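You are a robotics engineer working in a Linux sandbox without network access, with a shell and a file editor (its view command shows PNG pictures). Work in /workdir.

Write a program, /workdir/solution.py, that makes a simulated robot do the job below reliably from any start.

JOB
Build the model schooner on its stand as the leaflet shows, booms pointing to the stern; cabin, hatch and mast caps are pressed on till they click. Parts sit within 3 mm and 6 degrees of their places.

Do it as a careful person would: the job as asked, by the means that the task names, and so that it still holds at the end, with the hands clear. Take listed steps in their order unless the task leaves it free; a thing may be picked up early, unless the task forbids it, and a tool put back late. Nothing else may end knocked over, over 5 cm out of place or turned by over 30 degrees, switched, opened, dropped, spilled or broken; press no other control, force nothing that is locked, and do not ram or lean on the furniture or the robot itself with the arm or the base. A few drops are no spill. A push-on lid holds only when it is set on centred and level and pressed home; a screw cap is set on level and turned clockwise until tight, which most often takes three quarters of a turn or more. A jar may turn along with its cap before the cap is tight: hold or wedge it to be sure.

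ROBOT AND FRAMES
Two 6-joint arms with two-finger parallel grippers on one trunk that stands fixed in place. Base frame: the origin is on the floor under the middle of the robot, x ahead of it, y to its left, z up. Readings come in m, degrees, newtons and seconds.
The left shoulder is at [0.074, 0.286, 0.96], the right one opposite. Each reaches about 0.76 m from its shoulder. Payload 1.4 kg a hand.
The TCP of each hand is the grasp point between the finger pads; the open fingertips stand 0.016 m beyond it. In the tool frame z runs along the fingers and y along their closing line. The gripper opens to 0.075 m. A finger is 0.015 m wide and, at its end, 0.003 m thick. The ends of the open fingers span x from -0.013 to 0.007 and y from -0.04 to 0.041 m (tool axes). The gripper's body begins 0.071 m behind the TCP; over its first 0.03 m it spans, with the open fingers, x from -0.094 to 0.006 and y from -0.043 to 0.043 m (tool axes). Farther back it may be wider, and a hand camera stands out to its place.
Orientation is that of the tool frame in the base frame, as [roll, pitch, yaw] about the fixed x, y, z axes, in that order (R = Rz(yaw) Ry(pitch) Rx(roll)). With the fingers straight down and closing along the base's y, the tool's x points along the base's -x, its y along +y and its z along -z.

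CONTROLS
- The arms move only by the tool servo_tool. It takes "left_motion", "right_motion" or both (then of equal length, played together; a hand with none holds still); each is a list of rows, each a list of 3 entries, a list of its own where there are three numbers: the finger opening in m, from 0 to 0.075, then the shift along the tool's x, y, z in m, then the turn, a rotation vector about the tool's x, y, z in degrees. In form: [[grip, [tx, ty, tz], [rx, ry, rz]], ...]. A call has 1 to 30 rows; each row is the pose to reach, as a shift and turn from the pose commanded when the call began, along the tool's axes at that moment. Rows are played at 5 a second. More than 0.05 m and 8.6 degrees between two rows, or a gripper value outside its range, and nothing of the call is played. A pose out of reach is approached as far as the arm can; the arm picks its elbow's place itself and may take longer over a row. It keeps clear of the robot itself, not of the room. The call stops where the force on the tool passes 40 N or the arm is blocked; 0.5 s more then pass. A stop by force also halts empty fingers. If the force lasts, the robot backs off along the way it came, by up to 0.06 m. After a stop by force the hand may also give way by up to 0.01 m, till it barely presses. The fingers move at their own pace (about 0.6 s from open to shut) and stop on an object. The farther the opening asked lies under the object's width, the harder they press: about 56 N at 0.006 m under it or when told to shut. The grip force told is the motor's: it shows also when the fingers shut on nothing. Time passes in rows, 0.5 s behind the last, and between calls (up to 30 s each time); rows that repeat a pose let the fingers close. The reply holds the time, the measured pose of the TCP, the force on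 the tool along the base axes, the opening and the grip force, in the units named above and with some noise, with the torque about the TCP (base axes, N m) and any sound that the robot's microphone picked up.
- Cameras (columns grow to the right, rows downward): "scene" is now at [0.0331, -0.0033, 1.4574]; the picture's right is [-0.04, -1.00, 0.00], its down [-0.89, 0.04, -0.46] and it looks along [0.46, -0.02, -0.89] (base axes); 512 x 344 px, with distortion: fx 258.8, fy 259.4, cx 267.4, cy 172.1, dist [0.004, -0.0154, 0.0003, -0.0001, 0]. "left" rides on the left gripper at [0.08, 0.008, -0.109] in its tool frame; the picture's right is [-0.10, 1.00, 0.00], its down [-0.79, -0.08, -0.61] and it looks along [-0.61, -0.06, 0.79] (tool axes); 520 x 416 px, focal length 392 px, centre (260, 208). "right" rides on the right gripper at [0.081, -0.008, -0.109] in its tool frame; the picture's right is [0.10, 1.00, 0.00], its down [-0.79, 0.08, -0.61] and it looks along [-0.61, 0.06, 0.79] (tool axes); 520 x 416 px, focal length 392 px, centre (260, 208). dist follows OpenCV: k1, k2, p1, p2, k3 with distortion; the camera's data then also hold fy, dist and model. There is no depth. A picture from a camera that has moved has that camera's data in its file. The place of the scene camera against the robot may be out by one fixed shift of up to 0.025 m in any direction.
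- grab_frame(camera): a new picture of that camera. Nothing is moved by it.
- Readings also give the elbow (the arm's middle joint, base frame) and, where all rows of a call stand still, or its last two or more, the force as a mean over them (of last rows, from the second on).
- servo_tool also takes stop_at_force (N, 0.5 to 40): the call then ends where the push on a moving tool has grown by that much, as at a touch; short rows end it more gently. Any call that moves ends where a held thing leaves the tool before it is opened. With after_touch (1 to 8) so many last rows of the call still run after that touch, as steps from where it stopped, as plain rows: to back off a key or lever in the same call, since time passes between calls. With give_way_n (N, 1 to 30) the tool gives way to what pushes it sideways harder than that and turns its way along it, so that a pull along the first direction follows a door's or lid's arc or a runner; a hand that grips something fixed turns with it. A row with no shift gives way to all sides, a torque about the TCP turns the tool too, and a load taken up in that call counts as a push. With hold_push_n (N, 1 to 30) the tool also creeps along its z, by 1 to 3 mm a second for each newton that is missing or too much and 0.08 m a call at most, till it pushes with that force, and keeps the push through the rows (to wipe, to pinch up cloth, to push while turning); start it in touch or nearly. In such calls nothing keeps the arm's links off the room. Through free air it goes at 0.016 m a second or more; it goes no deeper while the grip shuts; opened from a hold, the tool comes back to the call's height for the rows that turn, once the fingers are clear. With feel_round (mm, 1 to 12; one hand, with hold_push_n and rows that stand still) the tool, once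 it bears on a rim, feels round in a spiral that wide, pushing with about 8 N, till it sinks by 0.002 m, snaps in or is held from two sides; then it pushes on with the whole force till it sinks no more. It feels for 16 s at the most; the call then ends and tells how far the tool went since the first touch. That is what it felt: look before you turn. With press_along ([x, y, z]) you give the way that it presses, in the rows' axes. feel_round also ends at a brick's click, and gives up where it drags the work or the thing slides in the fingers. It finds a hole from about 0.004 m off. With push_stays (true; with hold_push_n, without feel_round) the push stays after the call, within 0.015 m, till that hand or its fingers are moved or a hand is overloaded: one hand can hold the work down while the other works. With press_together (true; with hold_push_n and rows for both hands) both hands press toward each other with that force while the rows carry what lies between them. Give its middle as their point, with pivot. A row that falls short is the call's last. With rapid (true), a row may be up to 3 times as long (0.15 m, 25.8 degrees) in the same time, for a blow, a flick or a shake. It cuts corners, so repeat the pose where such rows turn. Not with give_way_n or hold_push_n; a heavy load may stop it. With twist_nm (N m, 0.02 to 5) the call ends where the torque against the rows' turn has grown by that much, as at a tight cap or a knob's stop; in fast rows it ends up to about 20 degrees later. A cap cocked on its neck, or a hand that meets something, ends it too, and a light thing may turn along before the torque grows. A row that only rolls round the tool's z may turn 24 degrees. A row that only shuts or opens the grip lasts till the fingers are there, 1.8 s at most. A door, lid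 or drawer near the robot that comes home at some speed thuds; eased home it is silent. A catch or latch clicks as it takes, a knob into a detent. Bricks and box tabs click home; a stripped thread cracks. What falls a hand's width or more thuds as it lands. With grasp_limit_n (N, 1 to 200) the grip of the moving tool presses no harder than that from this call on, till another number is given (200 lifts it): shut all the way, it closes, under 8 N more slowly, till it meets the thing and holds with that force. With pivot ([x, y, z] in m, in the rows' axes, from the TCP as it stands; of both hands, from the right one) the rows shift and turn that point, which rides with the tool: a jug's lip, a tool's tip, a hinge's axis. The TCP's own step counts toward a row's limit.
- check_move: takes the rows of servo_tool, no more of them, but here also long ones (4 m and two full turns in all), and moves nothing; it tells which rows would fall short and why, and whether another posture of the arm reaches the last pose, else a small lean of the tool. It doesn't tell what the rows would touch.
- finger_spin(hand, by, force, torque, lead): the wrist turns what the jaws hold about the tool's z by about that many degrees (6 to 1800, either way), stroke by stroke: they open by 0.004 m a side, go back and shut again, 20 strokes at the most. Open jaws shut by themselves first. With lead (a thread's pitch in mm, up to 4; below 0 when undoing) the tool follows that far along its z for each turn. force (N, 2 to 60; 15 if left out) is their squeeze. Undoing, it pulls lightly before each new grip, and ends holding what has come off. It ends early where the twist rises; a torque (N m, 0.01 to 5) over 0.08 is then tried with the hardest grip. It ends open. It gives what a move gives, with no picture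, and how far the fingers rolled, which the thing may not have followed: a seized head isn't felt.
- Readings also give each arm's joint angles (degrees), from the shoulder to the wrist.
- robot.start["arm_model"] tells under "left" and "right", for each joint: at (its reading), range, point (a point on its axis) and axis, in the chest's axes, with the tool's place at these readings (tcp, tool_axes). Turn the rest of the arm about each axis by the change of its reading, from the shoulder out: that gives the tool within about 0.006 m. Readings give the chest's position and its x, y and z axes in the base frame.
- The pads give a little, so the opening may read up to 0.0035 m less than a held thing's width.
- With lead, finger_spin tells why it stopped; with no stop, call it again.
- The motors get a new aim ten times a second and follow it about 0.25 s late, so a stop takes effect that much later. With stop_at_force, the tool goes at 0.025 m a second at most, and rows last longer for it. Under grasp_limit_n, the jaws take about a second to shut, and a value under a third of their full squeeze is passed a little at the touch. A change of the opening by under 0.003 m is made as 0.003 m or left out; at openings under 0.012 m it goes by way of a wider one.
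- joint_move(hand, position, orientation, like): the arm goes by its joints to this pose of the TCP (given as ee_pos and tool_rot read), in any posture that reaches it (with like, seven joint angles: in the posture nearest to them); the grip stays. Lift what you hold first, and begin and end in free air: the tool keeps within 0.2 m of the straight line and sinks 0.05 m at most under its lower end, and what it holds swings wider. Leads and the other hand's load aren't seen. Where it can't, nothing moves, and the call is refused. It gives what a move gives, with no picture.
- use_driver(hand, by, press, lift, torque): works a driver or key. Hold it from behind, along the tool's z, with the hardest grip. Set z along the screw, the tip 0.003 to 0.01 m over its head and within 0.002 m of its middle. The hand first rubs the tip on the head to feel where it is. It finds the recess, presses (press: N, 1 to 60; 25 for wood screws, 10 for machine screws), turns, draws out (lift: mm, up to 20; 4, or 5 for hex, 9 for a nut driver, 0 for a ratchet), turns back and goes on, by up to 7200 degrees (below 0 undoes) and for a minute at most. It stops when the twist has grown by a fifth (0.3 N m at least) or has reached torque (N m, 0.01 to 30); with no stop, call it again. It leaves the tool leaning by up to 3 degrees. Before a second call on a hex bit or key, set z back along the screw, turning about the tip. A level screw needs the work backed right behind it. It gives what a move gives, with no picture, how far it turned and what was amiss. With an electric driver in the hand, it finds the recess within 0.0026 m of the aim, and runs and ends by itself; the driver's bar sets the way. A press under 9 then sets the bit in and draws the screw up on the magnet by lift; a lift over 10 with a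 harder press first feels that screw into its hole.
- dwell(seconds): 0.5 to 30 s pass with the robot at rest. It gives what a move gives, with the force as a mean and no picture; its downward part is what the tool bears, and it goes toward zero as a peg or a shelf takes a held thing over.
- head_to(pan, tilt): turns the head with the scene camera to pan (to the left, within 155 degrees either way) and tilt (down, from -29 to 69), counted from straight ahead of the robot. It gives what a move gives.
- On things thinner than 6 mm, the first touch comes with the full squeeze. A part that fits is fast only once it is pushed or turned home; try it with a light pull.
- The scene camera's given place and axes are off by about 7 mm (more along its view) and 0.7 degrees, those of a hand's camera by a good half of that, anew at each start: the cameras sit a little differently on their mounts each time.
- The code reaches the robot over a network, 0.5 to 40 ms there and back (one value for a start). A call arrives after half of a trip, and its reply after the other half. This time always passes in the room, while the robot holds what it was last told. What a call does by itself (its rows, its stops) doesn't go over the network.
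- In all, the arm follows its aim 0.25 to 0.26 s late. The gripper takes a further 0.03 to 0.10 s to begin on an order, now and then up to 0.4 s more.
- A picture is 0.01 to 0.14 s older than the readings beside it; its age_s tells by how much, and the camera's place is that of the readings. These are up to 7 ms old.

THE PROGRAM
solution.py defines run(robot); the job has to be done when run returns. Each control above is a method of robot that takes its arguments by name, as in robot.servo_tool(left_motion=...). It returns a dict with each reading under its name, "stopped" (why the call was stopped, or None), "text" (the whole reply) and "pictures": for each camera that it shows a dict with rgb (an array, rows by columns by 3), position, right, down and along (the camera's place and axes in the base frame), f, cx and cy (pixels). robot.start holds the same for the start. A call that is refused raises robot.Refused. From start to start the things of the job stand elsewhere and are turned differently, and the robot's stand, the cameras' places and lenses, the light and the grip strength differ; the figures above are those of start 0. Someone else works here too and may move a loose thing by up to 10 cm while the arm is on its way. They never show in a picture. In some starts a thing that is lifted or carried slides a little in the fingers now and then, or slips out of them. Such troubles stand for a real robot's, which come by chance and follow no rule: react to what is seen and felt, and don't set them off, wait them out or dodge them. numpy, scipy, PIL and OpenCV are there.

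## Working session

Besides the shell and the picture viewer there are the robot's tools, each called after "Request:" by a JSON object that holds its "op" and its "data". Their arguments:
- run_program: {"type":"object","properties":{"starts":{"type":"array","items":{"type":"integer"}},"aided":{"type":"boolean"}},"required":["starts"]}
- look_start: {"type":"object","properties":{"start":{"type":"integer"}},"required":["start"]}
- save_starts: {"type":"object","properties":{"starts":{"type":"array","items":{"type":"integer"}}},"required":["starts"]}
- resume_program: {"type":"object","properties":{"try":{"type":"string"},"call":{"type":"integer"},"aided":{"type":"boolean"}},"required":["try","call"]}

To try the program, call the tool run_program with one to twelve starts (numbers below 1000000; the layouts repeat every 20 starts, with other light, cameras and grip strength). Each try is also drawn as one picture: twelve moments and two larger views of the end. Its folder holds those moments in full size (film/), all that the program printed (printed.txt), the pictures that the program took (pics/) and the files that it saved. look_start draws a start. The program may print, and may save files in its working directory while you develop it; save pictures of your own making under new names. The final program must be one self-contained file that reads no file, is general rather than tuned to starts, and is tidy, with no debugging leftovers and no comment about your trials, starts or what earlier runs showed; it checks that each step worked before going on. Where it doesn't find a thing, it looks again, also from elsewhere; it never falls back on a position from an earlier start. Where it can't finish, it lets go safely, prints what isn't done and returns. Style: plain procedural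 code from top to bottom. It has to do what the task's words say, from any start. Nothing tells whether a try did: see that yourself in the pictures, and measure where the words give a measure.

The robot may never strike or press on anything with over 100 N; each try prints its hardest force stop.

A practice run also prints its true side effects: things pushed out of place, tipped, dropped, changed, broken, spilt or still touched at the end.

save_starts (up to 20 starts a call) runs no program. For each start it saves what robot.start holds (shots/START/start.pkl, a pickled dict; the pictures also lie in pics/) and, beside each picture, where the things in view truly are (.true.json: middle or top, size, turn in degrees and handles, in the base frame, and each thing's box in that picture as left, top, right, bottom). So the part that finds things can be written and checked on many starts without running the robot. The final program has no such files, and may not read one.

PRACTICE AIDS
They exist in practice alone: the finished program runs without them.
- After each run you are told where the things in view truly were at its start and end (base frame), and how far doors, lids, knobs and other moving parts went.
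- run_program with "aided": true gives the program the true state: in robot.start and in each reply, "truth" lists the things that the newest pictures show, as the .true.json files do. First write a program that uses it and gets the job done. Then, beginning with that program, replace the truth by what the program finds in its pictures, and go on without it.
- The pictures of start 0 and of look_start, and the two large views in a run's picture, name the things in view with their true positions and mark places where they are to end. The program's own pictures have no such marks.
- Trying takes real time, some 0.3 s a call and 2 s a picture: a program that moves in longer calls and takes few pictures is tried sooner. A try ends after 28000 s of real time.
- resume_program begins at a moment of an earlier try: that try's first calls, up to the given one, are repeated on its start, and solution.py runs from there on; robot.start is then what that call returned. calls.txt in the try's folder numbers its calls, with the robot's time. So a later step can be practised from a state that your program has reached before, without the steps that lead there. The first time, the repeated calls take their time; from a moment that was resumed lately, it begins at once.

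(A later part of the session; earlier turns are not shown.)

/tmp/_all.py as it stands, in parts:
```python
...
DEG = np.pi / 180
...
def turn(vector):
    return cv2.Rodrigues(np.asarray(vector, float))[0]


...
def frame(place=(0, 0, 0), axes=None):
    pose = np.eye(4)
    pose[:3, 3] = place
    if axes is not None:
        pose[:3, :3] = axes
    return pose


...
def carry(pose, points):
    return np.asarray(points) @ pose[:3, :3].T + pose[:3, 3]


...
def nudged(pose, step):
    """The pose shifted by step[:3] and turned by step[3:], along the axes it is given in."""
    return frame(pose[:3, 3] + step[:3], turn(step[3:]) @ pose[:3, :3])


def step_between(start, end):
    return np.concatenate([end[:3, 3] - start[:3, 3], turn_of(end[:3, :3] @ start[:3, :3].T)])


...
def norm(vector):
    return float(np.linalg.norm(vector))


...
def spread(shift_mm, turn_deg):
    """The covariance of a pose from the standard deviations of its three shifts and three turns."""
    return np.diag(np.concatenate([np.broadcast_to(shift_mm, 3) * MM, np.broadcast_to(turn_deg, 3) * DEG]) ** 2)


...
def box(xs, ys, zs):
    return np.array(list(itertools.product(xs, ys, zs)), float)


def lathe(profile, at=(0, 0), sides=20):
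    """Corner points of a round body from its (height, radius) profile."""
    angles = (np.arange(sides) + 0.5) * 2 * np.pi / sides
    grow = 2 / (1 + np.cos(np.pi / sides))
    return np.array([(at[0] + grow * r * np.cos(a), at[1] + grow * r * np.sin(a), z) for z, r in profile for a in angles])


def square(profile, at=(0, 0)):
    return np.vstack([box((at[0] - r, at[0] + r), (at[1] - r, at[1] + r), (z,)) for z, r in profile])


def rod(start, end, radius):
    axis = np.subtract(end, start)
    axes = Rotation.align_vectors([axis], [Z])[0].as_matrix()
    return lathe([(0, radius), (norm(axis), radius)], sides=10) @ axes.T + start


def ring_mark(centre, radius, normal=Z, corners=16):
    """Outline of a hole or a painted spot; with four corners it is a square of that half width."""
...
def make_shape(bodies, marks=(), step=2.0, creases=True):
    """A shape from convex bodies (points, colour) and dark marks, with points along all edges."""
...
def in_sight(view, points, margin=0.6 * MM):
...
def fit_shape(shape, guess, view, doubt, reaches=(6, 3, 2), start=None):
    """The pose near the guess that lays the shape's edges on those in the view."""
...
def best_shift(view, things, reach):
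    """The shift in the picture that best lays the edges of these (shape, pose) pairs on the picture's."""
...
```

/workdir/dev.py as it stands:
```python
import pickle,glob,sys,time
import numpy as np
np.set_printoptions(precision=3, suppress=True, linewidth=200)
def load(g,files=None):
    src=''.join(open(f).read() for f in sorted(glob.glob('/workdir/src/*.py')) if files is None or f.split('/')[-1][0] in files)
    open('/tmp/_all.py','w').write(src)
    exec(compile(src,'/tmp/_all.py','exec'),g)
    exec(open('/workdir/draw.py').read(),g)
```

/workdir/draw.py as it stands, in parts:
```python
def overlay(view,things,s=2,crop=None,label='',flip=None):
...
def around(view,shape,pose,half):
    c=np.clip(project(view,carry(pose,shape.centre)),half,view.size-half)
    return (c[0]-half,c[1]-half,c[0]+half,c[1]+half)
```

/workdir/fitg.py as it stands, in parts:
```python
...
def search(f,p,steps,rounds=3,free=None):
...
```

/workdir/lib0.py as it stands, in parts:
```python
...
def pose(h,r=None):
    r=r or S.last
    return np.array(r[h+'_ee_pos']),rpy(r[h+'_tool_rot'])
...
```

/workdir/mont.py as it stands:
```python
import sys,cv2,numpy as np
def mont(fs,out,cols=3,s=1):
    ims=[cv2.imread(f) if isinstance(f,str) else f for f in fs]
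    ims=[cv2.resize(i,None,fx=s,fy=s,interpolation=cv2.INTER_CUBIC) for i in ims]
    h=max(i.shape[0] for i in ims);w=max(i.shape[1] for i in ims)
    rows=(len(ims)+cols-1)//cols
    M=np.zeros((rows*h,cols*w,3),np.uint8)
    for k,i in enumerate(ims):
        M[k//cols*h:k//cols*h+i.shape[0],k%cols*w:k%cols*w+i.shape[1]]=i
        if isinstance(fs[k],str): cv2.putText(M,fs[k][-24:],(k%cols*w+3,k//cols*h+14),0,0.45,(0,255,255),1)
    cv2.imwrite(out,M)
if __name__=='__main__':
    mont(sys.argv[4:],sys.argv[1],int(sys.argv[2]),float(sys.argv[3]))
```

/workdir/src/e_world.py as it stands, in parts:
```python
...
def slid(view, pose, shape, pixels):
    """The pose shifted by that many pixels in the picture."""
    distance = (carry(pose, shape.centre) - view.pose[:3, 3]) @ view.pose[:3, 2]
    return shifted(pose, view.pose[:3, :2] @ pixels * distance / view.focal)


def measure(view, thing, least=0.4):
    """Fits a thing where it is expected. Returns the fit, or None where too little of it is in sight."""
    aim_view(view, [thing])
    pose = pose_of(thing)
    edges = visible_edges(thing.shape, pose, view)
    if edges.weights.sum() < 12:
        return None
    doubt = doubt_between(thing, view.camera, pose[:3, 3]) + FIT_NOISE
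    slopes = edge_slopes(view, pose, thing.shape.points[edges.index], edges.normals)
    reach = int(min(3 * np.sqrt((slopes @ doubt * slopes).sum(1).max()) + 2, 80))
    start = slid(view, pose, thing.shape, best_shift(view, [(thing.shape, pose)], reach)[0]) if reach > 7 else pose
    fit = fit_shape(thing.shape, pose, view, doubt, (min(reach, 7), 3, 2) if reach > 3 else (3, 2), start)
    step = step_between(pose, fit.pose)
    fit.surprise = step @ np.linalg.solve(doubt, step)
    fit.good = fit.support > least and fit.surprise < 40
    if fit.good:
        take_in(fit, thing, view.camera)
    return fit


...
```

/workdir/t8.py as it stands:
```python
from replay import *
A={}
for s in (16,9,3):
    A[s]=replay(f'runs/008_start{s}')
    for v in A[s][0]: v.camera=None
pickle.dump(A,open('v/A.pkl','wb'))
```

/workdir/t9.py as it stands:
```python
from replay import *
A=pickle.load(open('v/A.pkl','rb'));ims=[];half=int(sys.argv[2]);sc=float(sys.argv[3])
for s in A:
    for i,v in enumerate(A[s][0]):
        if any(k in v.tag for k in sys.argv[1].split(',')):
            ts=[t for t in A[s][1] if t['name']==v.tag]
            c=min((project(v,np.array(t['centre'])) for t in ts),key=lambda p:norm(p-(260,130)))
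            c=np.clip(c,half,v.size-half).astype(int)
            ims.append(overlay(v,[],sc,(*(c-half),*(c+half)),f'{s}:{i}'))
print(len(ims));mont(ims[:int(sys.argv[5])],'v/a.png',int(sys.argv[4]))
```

View /workdir/v/a.png

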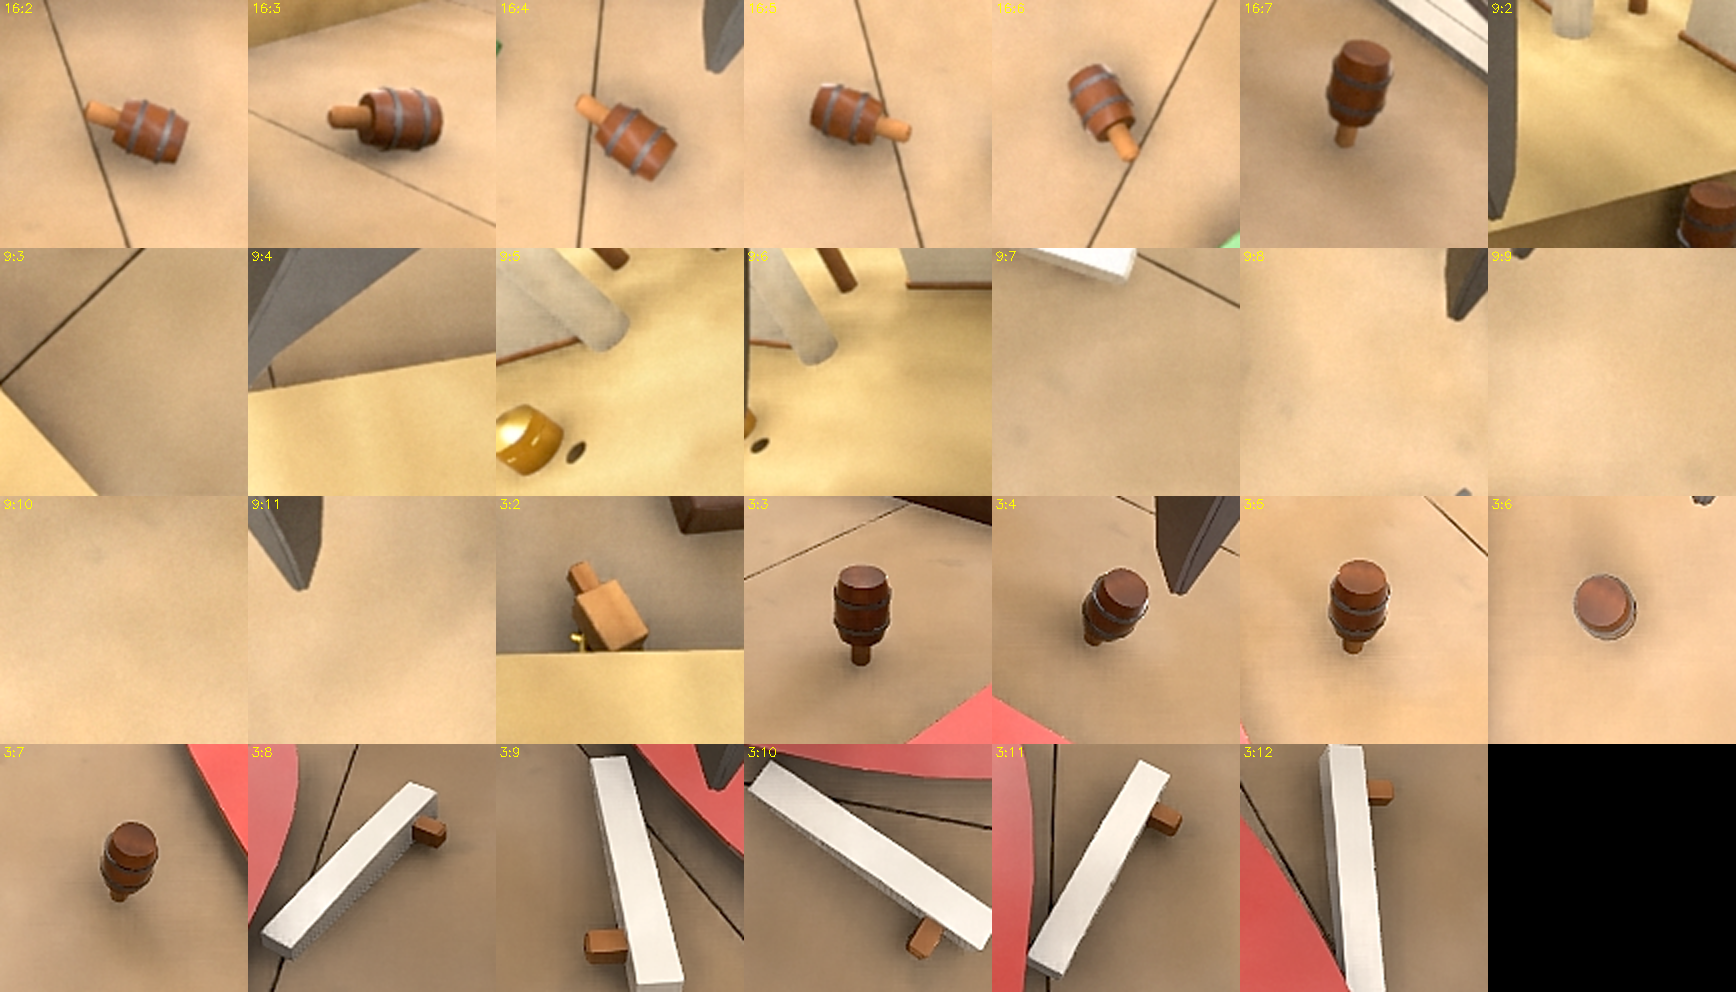

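```bash
cd /workdir && python t9.py "sail,mast,cabin" 120 1.25 6 24; python replay.py runs/008_start9 | cut -c1-150 | head -36 | grep -v '{}'
```

```text
58
6 right del cask [43.9 18.4 50.8] [ 4.2 -8.  -2.1] {'whi': (0.44, 17)}
7 right bowsprit [0. 0. 0.] [0. 0. 0.] {'red': (0.02, 12), 'yel': (0.05, 13), 'kee': (0.13, 4)}
8 right bowsprit [0. 0. 0.] [0. 0. 0.] {'kee': (0.16, 6)}
9 right bowsprit [0. 0. 0.] [0. 0. 0.] {'red': (0.05, 15)}
10 right bowsprit [0. 0. 0.] [0. 0. 0.] {'red': (0.06, 10), 'blu': (0.1, 14), 'whi': (0.08, 10), 'yel': (0.16, 1), 'kee': (0.05, 20)}
11 right bowsprit [0. 0. 0.] [0. 0. 0.] {'kee': (0.22, 12), 'red': (0.04, 5)}
17 right del mast [ 36.1 -13.4 -15.2] [-1.2  0.   1.7] {'whi': (0.11, 7), 'red': (0.05, 6), 'blu': (0.55, 13)}
20 right aff sail [0. 0. 0.] [0. 0. 0.] {'dec': (0.11, 17), 'whi': (0.19, 4), 'red': (0.06, 11), 'kee': (0.09, 39), 'blu': (0.0, 33)}
23 right aff sail [0. 0. 0.] [0. 0. 0.] {'whi': (0.22, 29)}
25 right aff sail [ 5.6  4.5 -5.7] [1.4 0.7 0.5] {'red': (0.11, 6), 'yel': (0.26, 1), 'blu': (0.34, 11), 'whi': (0.49, 4)}
28 right el cabin [0. 0. 0.] [0. 0. 0.] {'kee': (0.06, 14)}
32 right el cabin [0. 0. 0.] [0. 0. 0.] {'kee': (0.12, 43), 'red': (0.03, 2)}
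33 left ack keel [-0.7 -6.3 -5.7] [ 0.2 -2.  -0.3] {'kee': (0.31, 1), 'red': (0.64, 0)}
34 left ack keel [0. 0. 0.] [0. 0. 0.] {'kee': (0.28, 21)}
35 left ack keel [ 5.8 14.7  2.5] [ 3.2  1.6 -2.1] {'kee': (0.55, 16), 'red': (0.69, 2)}
```

View /workdir/v/a.png

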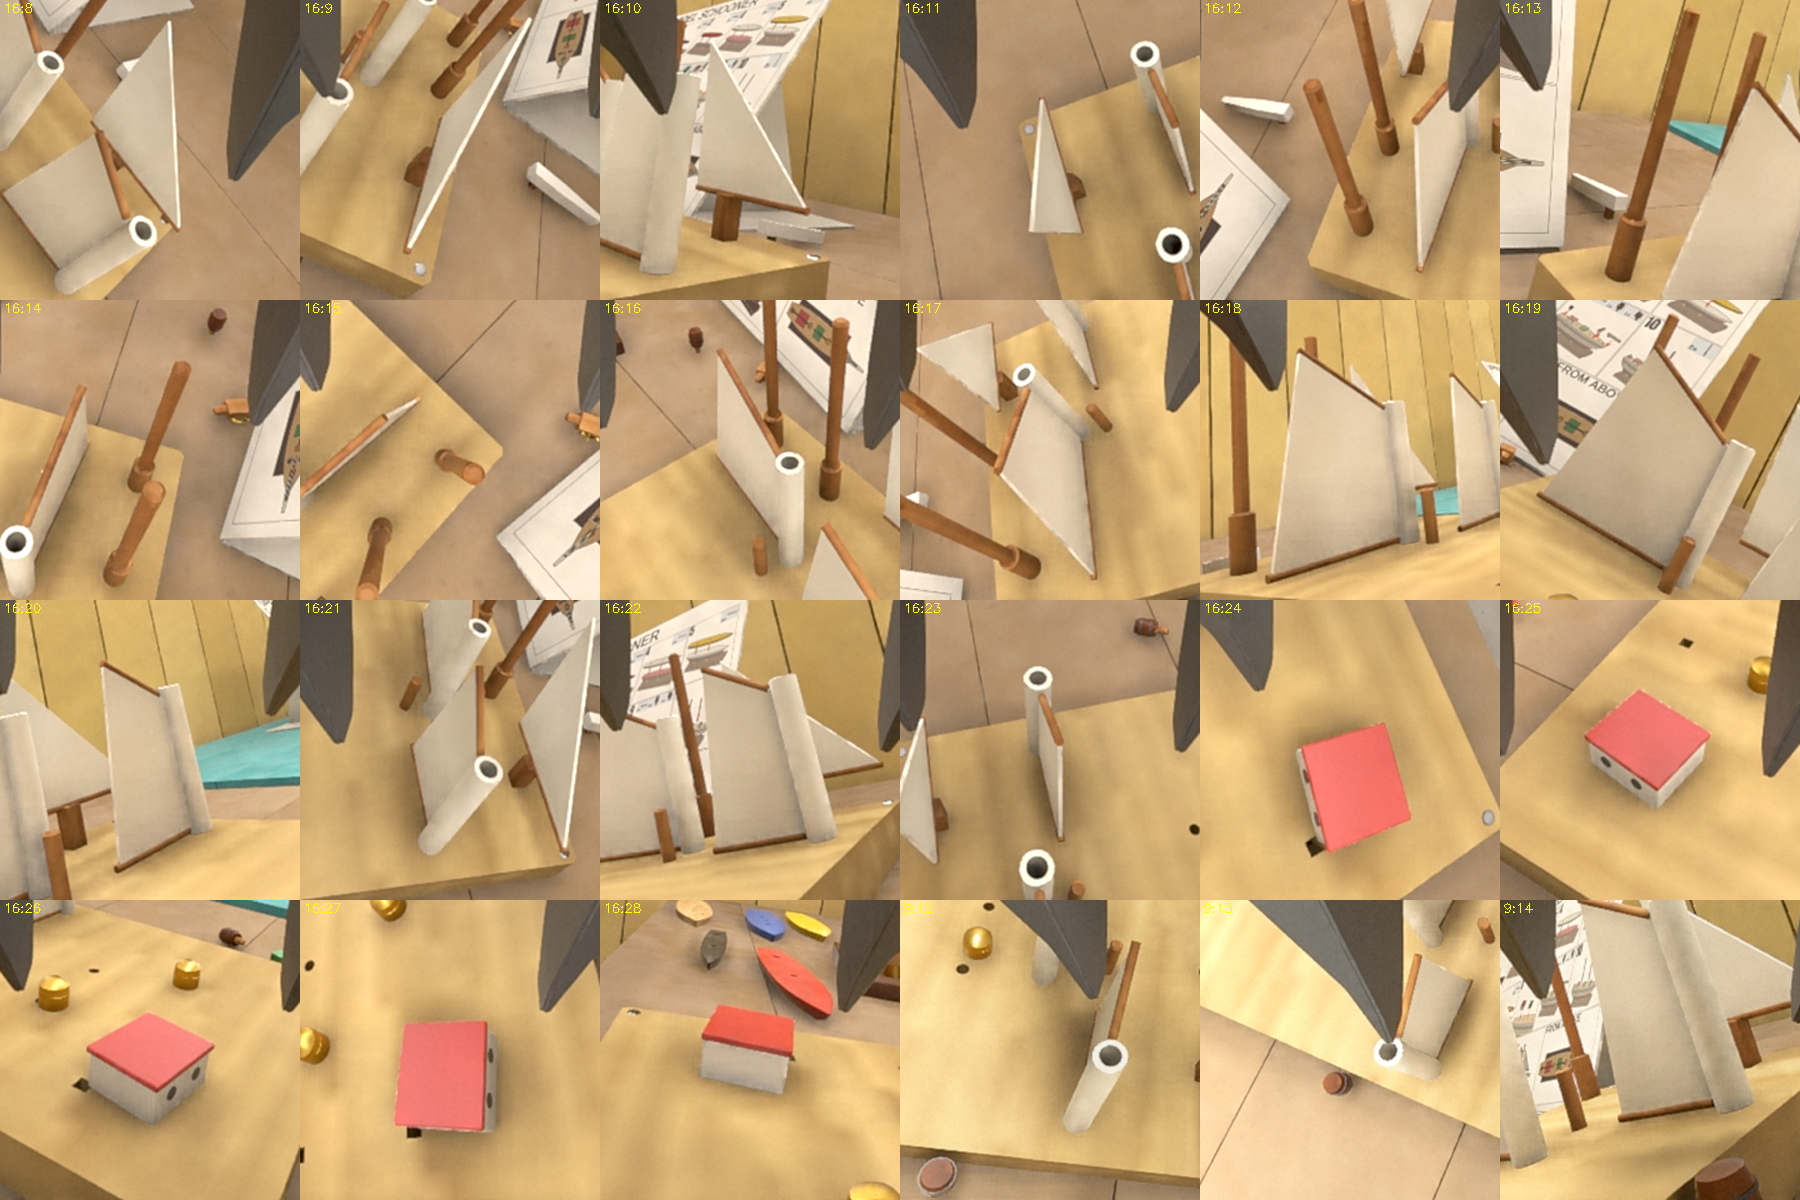

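```bash
cd /workdir && python - <<'E'
s=open('src/e_world.py').read()
s=s.replace("def measure(view, thing, least=0.4):","def measure(view, thing):")
s=s.replace("    fit.good = fit.support > least and fit.surprise < 40\n","    fit.good = fit.surprise < 40 and (fit.support > 0.4 if reach < 20 else fit.support > 0.5 and fit.support * fit.count > 40)\n")
open('src/e_world.py','w').write(s)
E
python t8.py
cat > model.py <<'E'
from replay import *
from fitg import search
def slab(points,half): return np.array([(x,y,z) for x,z in points for y in(-half,half)],float)
def B_stand(p):
    L,W,H,cr,ch,r1,r2,top,x0,sp,c=p
    return make_shape([(box((x0-L/2,x0+L/2),(-W/2,W/2),(0,H)),'a')]+[(lathe([(H,cr),(ch,cr)],(x,0)),'b') for x in(sp,0)]+[(lathe([(ch,r),(top-c,r),(top,r-c*.6)],(x,0)),'c') for x,r in((sp,r1),(0,r2))],step=3)
def B_cask(p):
    H,r0,r1,z1,pr,pl,c,cr=p
    return make_shape([(lathe([(0,r0),(z1,r1),(H-z1,r1),(H,r0)]),'a'),(lathe([(-pl,pr-cr),(c-pl,pr),(0,pr)]),'b')],step=1.5)
def peg(pr,pl,c,cr): return square([(-pl,pr-cr),(c-pl,pr),(0,pr)])
def B_bowsprit(p):
    x0,x1,w0,w1,h0,h1,z1,xm,pr,pl,c,cr=p
    return make_shape([(np.vstack([box((x0,xm),(-w0/2,w0/2),(0,h0)),box((x1,),(-w1/2,w1/2),(z1,h1))]),'a'),(peg(pr,pl,c,cr),'b')],step=1.5)
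def B_house(p):
    L,W,H,l,w,h=p
    return make_shape([(box((-l/2,l/2),(-w/2,w/2),(0,h)),'a'),(box((-L/2,L/2),(-W/2,W/2),(h,H)),'b')])
def B_mast(p):
    cr,ch,r,top,c=p
    return make_shape([(lathe([(0,cr),(ch,cr)]),'a'),(lathe([(ch,r),(top-c,r),(top,r-c*.6)]),'a')])
def B_gaff(p):
    R,H,bx,bz,br,gz,px,pz,gr,t,cx,tx,hr=p
    return make_shape([(lathe([(0,R),(H,R)]),'a'),(slab([(-5,bz),(cx,bz),(tx,pz+(tx-px)*(gz-pz)/(-6-px)),(-5,gz)],t),'a'),(rod((-6,0,bz),(bx,0,bz),br),'b'),(rod((-6,0,gz),(px,0,pz),gr),'b')],[ring_mark((0,0,H),hr)])
def B_jib(p):
    w,l,H,x0,x1,bz,br,px,pz,t,c0,c1,bz1=p
    return make_shape([(box((-l,l),(-w,w),(0,H)),'b'),(slab([(c0,bz),(c1,bz1),(px,pz)],t),'a'),(rod((x0,0,bz),(x1,0,bz1),br),'b')])
MODELS={'stand':(B_stand,[200,85,14,7,26,3.6,2.7,108,0,-72,1.5]),'cask':(B_cask,[17,5.6,6.8,5,2.5,9,1.5,.7]),'bowsprit':(B_bowsprit,[-10,58,10,7,10,10,0,-9,2.5,9,1.5,.7]),
'cabin':(B_house,[38,34,18,35,31,15]),'hatch':(B_house,[28,32,13,26,30,10]),'mast':(B_mast,[6.5,24,4,128,1.5]),
'large':(B_gaff,[7,76,-90,4,2,73,-66,105,2,1,-88,-65,4.5]),'small':(B_gaff,[7,76,-60,4,2,73,-45,96,2,1,-58,-44,4.5]),'jib':(B_jib,[5.5,5.5,24,-28,61,26,2,-24,112,1,-27,59,26])}
import os
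if os.path.exists('v/P.pkl'):
    for k,p in pickle.load(open('v/P.pkl','rb')).items():
        if len(p)==len(MODELS[k][1]): MODELS[k]=(MODELS[k][0],p)
KEY={'model stand':'stand','model cask':'cask','model bowsprit':'bowsprit','model cabin':'cabin','cargo hatch':'hatch','model mast':'mast','large gaff sail':'large','small gaff sail':'small','jib sail':'jib'}
A=pickle.load(open('v/A.pkl','rb'))
def instances():
    out=[]
    for s in A:
        for t in A[s][1]:
            k=KEY.get(t['name'])
            if not k:continue
            sh=MODELS[k][0](MODELS[k][1]);Rz=turn(Z*t['yaw']*DEG);Rs=[Rz]
            if k=='cask' and t['tilt']>30: Rs=[turn(Z*a*DEG)@turn(Y*96*DEG) for a in range(0,360,20)]
            if k=='bowsprit': Rs=[Rz@turn(Y*9*DEG)] if t['tilt']<20 else [Rz@turn(X*a*DEG) for a in(90,-90)]
            if k in('cabin','hatch') and t['tilt']>30: Rs=[turn(Z*a*90*DEG)@Rz@turn(ax*t['tilt']*DEG) for a in range(4) for ax in(X,Y)]
            c=sh.centre+(Z*-.0105 if k=='mast' else Z*-.0045 if k=='jib' else 0)
            out.append(Record(s=s,k=k,shape=sh,poses=[frame(t['centre']-R@c,R) for R in Rs],t=t))
    return out
def views_for(I,ALL,maxd):
    vs=[];c=np.array(I.t['centre'])
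    for i,v in enumerate(A[I.s][0]):
        u=Record(**vars(v));u.i=i;u.blockers=v.own+[(J.shape,J.poses[0]) for J in ALL if J.s==I.s and J is not I and len(J.poses)==1]
        if norm(v.pose[:3,3]-c)<maxd and v.tag!='mount' and in_sight(u,carry(I.poses[0],I.shape.cloud)).mean()>.6: vs.append(u)
    return vs
def align(I,sh,pose,reaches):
    H=np.linalg.inv(spread(2,3));g=np.zeros(6);fs=[]
    for v in I.views:
        st=slid(v,pose,sh,best_shift(v,[(sh,pose)],10)[0]) if reaches[0]>4 else pose
        f=fit_shape(sh,pose,v,spread(2,3) if reaches[0]>4 else spread(1,1),reaches,st);fs.append(f)
        if f.support>.25:
            d=np.linalg.inv(np.eye(6)+f.information@spread(.6,.3));H=H+d@f.information;g=g+d@(f.pull+f.information@step_between(pose,f.pose))
    return nudged(pose,np.linalg.solve(H,g)),fs
if __name__=='__main__':
    ALL=instances()
    for k in sys.argv[1].split(','):
        B,p=MODELS[k];Is=[I for I in ALL if I.k==k];big=k in('stand','mast','large','small','jib')
        for I in Is:
            I.views=views_for(I,ALL,.33 if big else .24)[:7]
            if I.views: I.pose=max((align(I,I.shape,P,(5,3,2)) for P in I.poses),key=lambda a:np.mean([f.support for f in a[1]]))[0]
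        Is=[I for I in Is if I.views];print(k,[len(I.views) for I in Is])
        def refit(p,r):
            sh=B(p)
            for I in Is: I.pose,_=align(I,sh,I.pose,r);I.pose,I.fits=align(I,sh,I.pose,r)
        def f(p,r=(2,)):
            sh=B(p);fs=[fit_shape(sh,I.pose,v,spread(.7,.5),r,F.pose) for I in Is for v,F in zip(I.views,I.fits)]
            return sum(f.support*f.count for f in fs)/sum(f.count for f in fs)
        refit(p,(5,3,2))
        if len(sys.argv)>2:
            st=float(sys.argv[2]);free=[i for i in range(len(p)) if str(i) not in (sys.argv[3].split(',') if len(sys.argv)>3 else [])]
            for rnd in range(2):
                p=search(lambda p:f(p,(4,) if st>1 and rnd==0 else (2,)),p,np.where(np.abs(p)>12,st,st*.3)*(.4 if rnd else 1),2,free);refit(p,(3,2))
            P=pickle.load(open('v/P.pkl','rb')) if os.path.exists('v/P.pkl') else {};P[k]=p;pickle.dump(P,open('v/P.pkl','wb'))
        sh=B(p);ims=[];half=120 if big else 60
        for I in Is:
            for v,F in zip(I.views,I.fits): ims.append(overlay(v,[(sh,F.pose)],150/half,around(v,sh,F.pose,half),f'{I.s}:{v.i} {F.support:.2f}'))
        pickle.dump(ims,open(f'v/ims_{k}.pkl','wb'))
E
cat > show.py <<'E'
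import pickle,sys
from mont import mont
n=int(sys.argv[2]);ims=[]
for k in sys.argv[1].split(','):
    a=pickle.load(open(f'v/ims_{k}.pkl','rb'));ims+=[a[i*len(a)//n] for i in range(n)] if len(a)>n else a
mont(ims,'v/a.png',6)
E
time python model.py stand,mast,large,small,jib; python show.py stand,mast,large,small,jib 4
```

```text
stand [2]
mast [7, 7, 7, 7, 7, 7]
large [7, 7, 7]
small [7, 7, 7]
jib [7, 7, 7]
real	0m11.627s
user	0m11.424s
sys	0m0.847s
```

View /workdir/v/a.png

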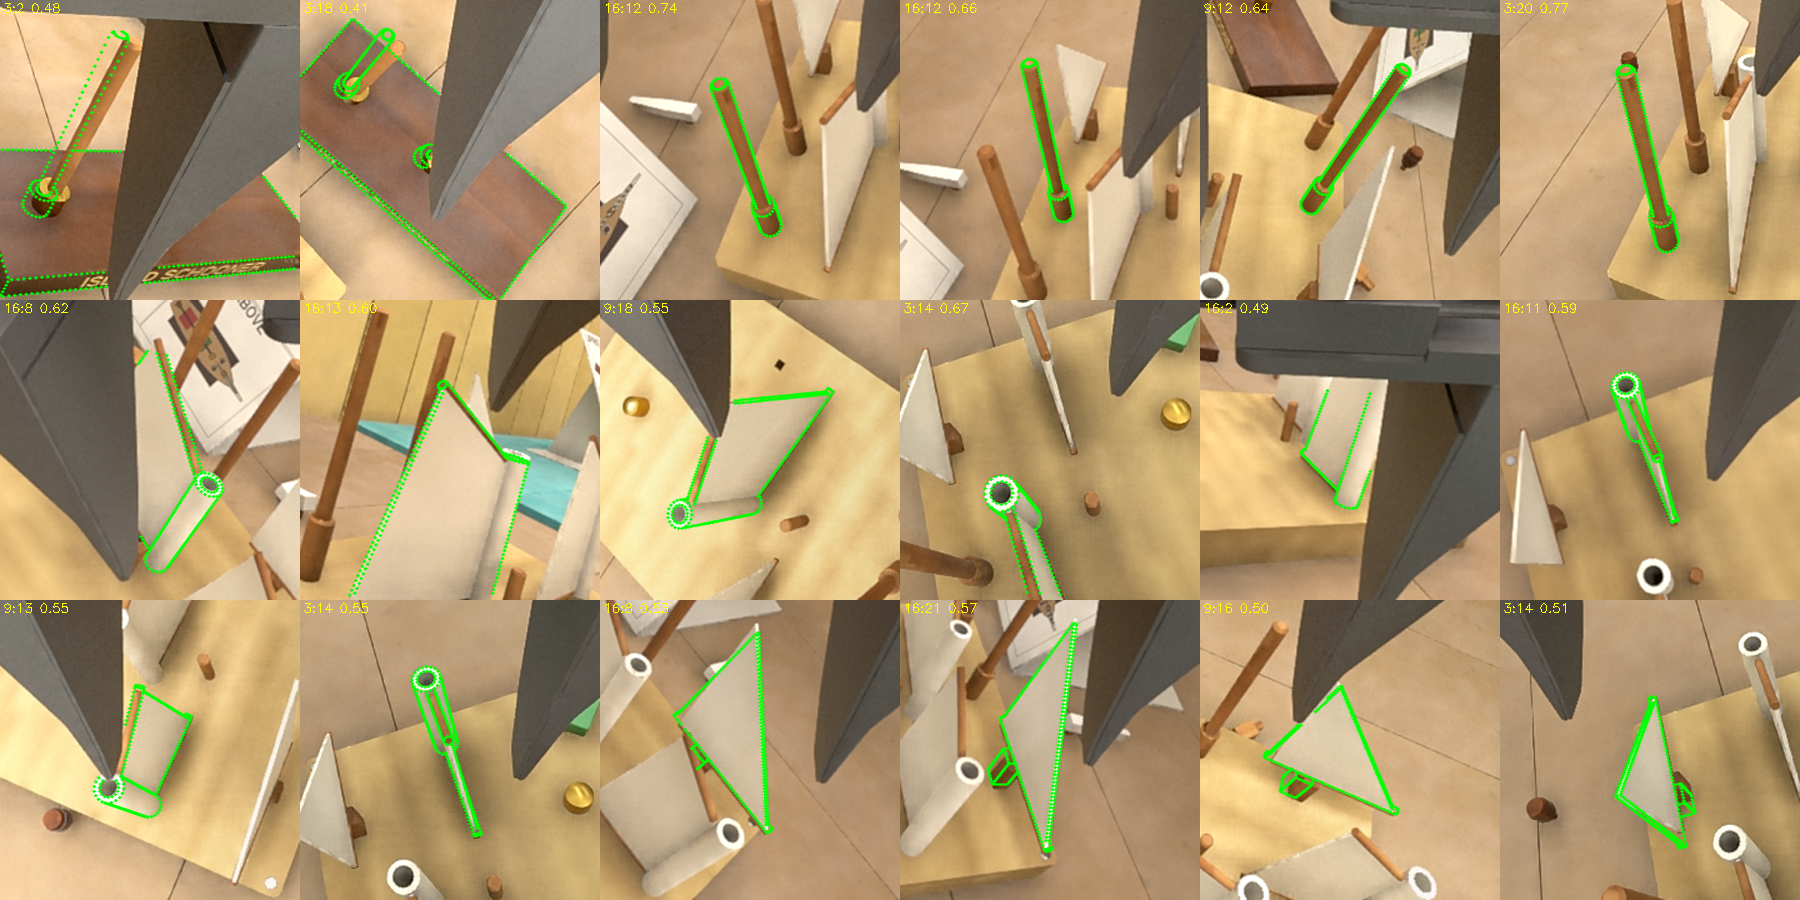

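```bash
cd /workdir && ls -la && wc -l src/*
```

```text
total 204
drwxr-xr-x  8 agent agent  4096 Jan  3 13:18 .
drwxr-xr-x 22 root  root   4096 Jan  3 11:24 ..
-rw-r--r--  1 agent agent  2128 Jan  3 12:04 cal1.py
-rw-r--r--  1 agent agent  1464 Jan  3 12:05 cal2.py
-rw-r--r--  1 agent agent  2448 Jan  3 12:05 cal3.py
-rw-r--r--  1 agent agent   394 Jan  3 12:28 dev.py
-rw-r--r--  1 agent agent   975 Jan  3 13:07 devlog.py
-rw-r--r--  1 agent agent   960 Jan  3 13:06 draw.py
-rw-r--r--  1 agent agent  2313 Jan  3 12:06 exp.py
-rw-r--r--  1 agent agent  1174 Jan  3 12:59 exp2.py
-rw-r--r--  1 agent agent  3953 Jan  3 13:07 exp3.py
-rw-r--r--  1 agent agent  1379 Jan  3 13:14 exp4.py
-rw-r--r--  1 agent agent  1767 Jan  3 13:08 fake0.py
-rw-r--r--  1 agent agent  2232 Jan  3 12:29 fitg.py
-rw-r--r--  1 agent agent  1626 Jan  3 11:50 kin.py
-rw-r--r--  1 agent agent  1132 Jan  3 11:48 kin_test.py
-rw-r--r--  1 agent agent   721 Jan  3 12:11 lg.py
-rw-r--r--  1 agent agent  2228 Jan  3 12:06 lib0.py
-rw-r--r--  1 agent agent  5655 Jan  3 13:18 model.py
-rw-r--r--  1 agent agent   675 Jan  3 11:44 mont.py
drwxr-xr-x  2 agent agent  4096 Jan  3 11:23 pics
-rw-r--r--  1 agent agent  2388 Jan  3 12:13 rect.py
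-rw-r--r--  1 agent agent  2070 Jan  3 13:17 replay.py
-rw-r--r--  1 agent agent   368 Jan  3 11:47 rot.py
drwxr-xr-x 15 agent agent  4096 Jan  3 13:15 runs
drwxr-xr-x 22 agent agent  4096 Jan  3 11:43 shots
-rw-r--r--  1 agent agent   227 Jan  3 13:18 show.py
-rw-r--r--  1 agent agent 40100 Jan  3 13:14 solution.py
drwxr-xr-x  2 agent agent  4096 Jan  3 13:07 src
drwxr-xr-x  3 agent agent  4096 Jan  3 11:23 start0
-rw-r--r--  1 agent agent  1051 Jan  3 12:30 t1.py
-rw-r--r--  1 agent agent  1809 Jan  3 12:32 t2.py
-rw-r--r--  1 agent agent  2240 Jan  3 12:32 t3.py
-rw-r--r--  1 agent agent  2614 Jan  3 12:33 t4.py
-rw-r--r--  1 agent agent  1903 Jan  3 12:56 t5.py
-rw-r--r--  1 agent agent  2580 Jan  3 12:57 t6.py
-rw-r--r--  1 agent agent  1472 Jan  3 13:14 t7.py
-rw-r--r--  1 agent agent   155 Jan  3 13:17 t8.py
-rw-r--r--  1 agent agent   568 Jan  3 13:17 t9.py
drwxr-xr-x  2 agent agent  4096 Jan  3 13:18 v
  190 src/a_geom.py
   29 src/b_parts.py
   84 src/c_arm.py
  140 src/d_vision.py
  208 src/e_world.py
  156 src/f_motion.py
  807 total
```

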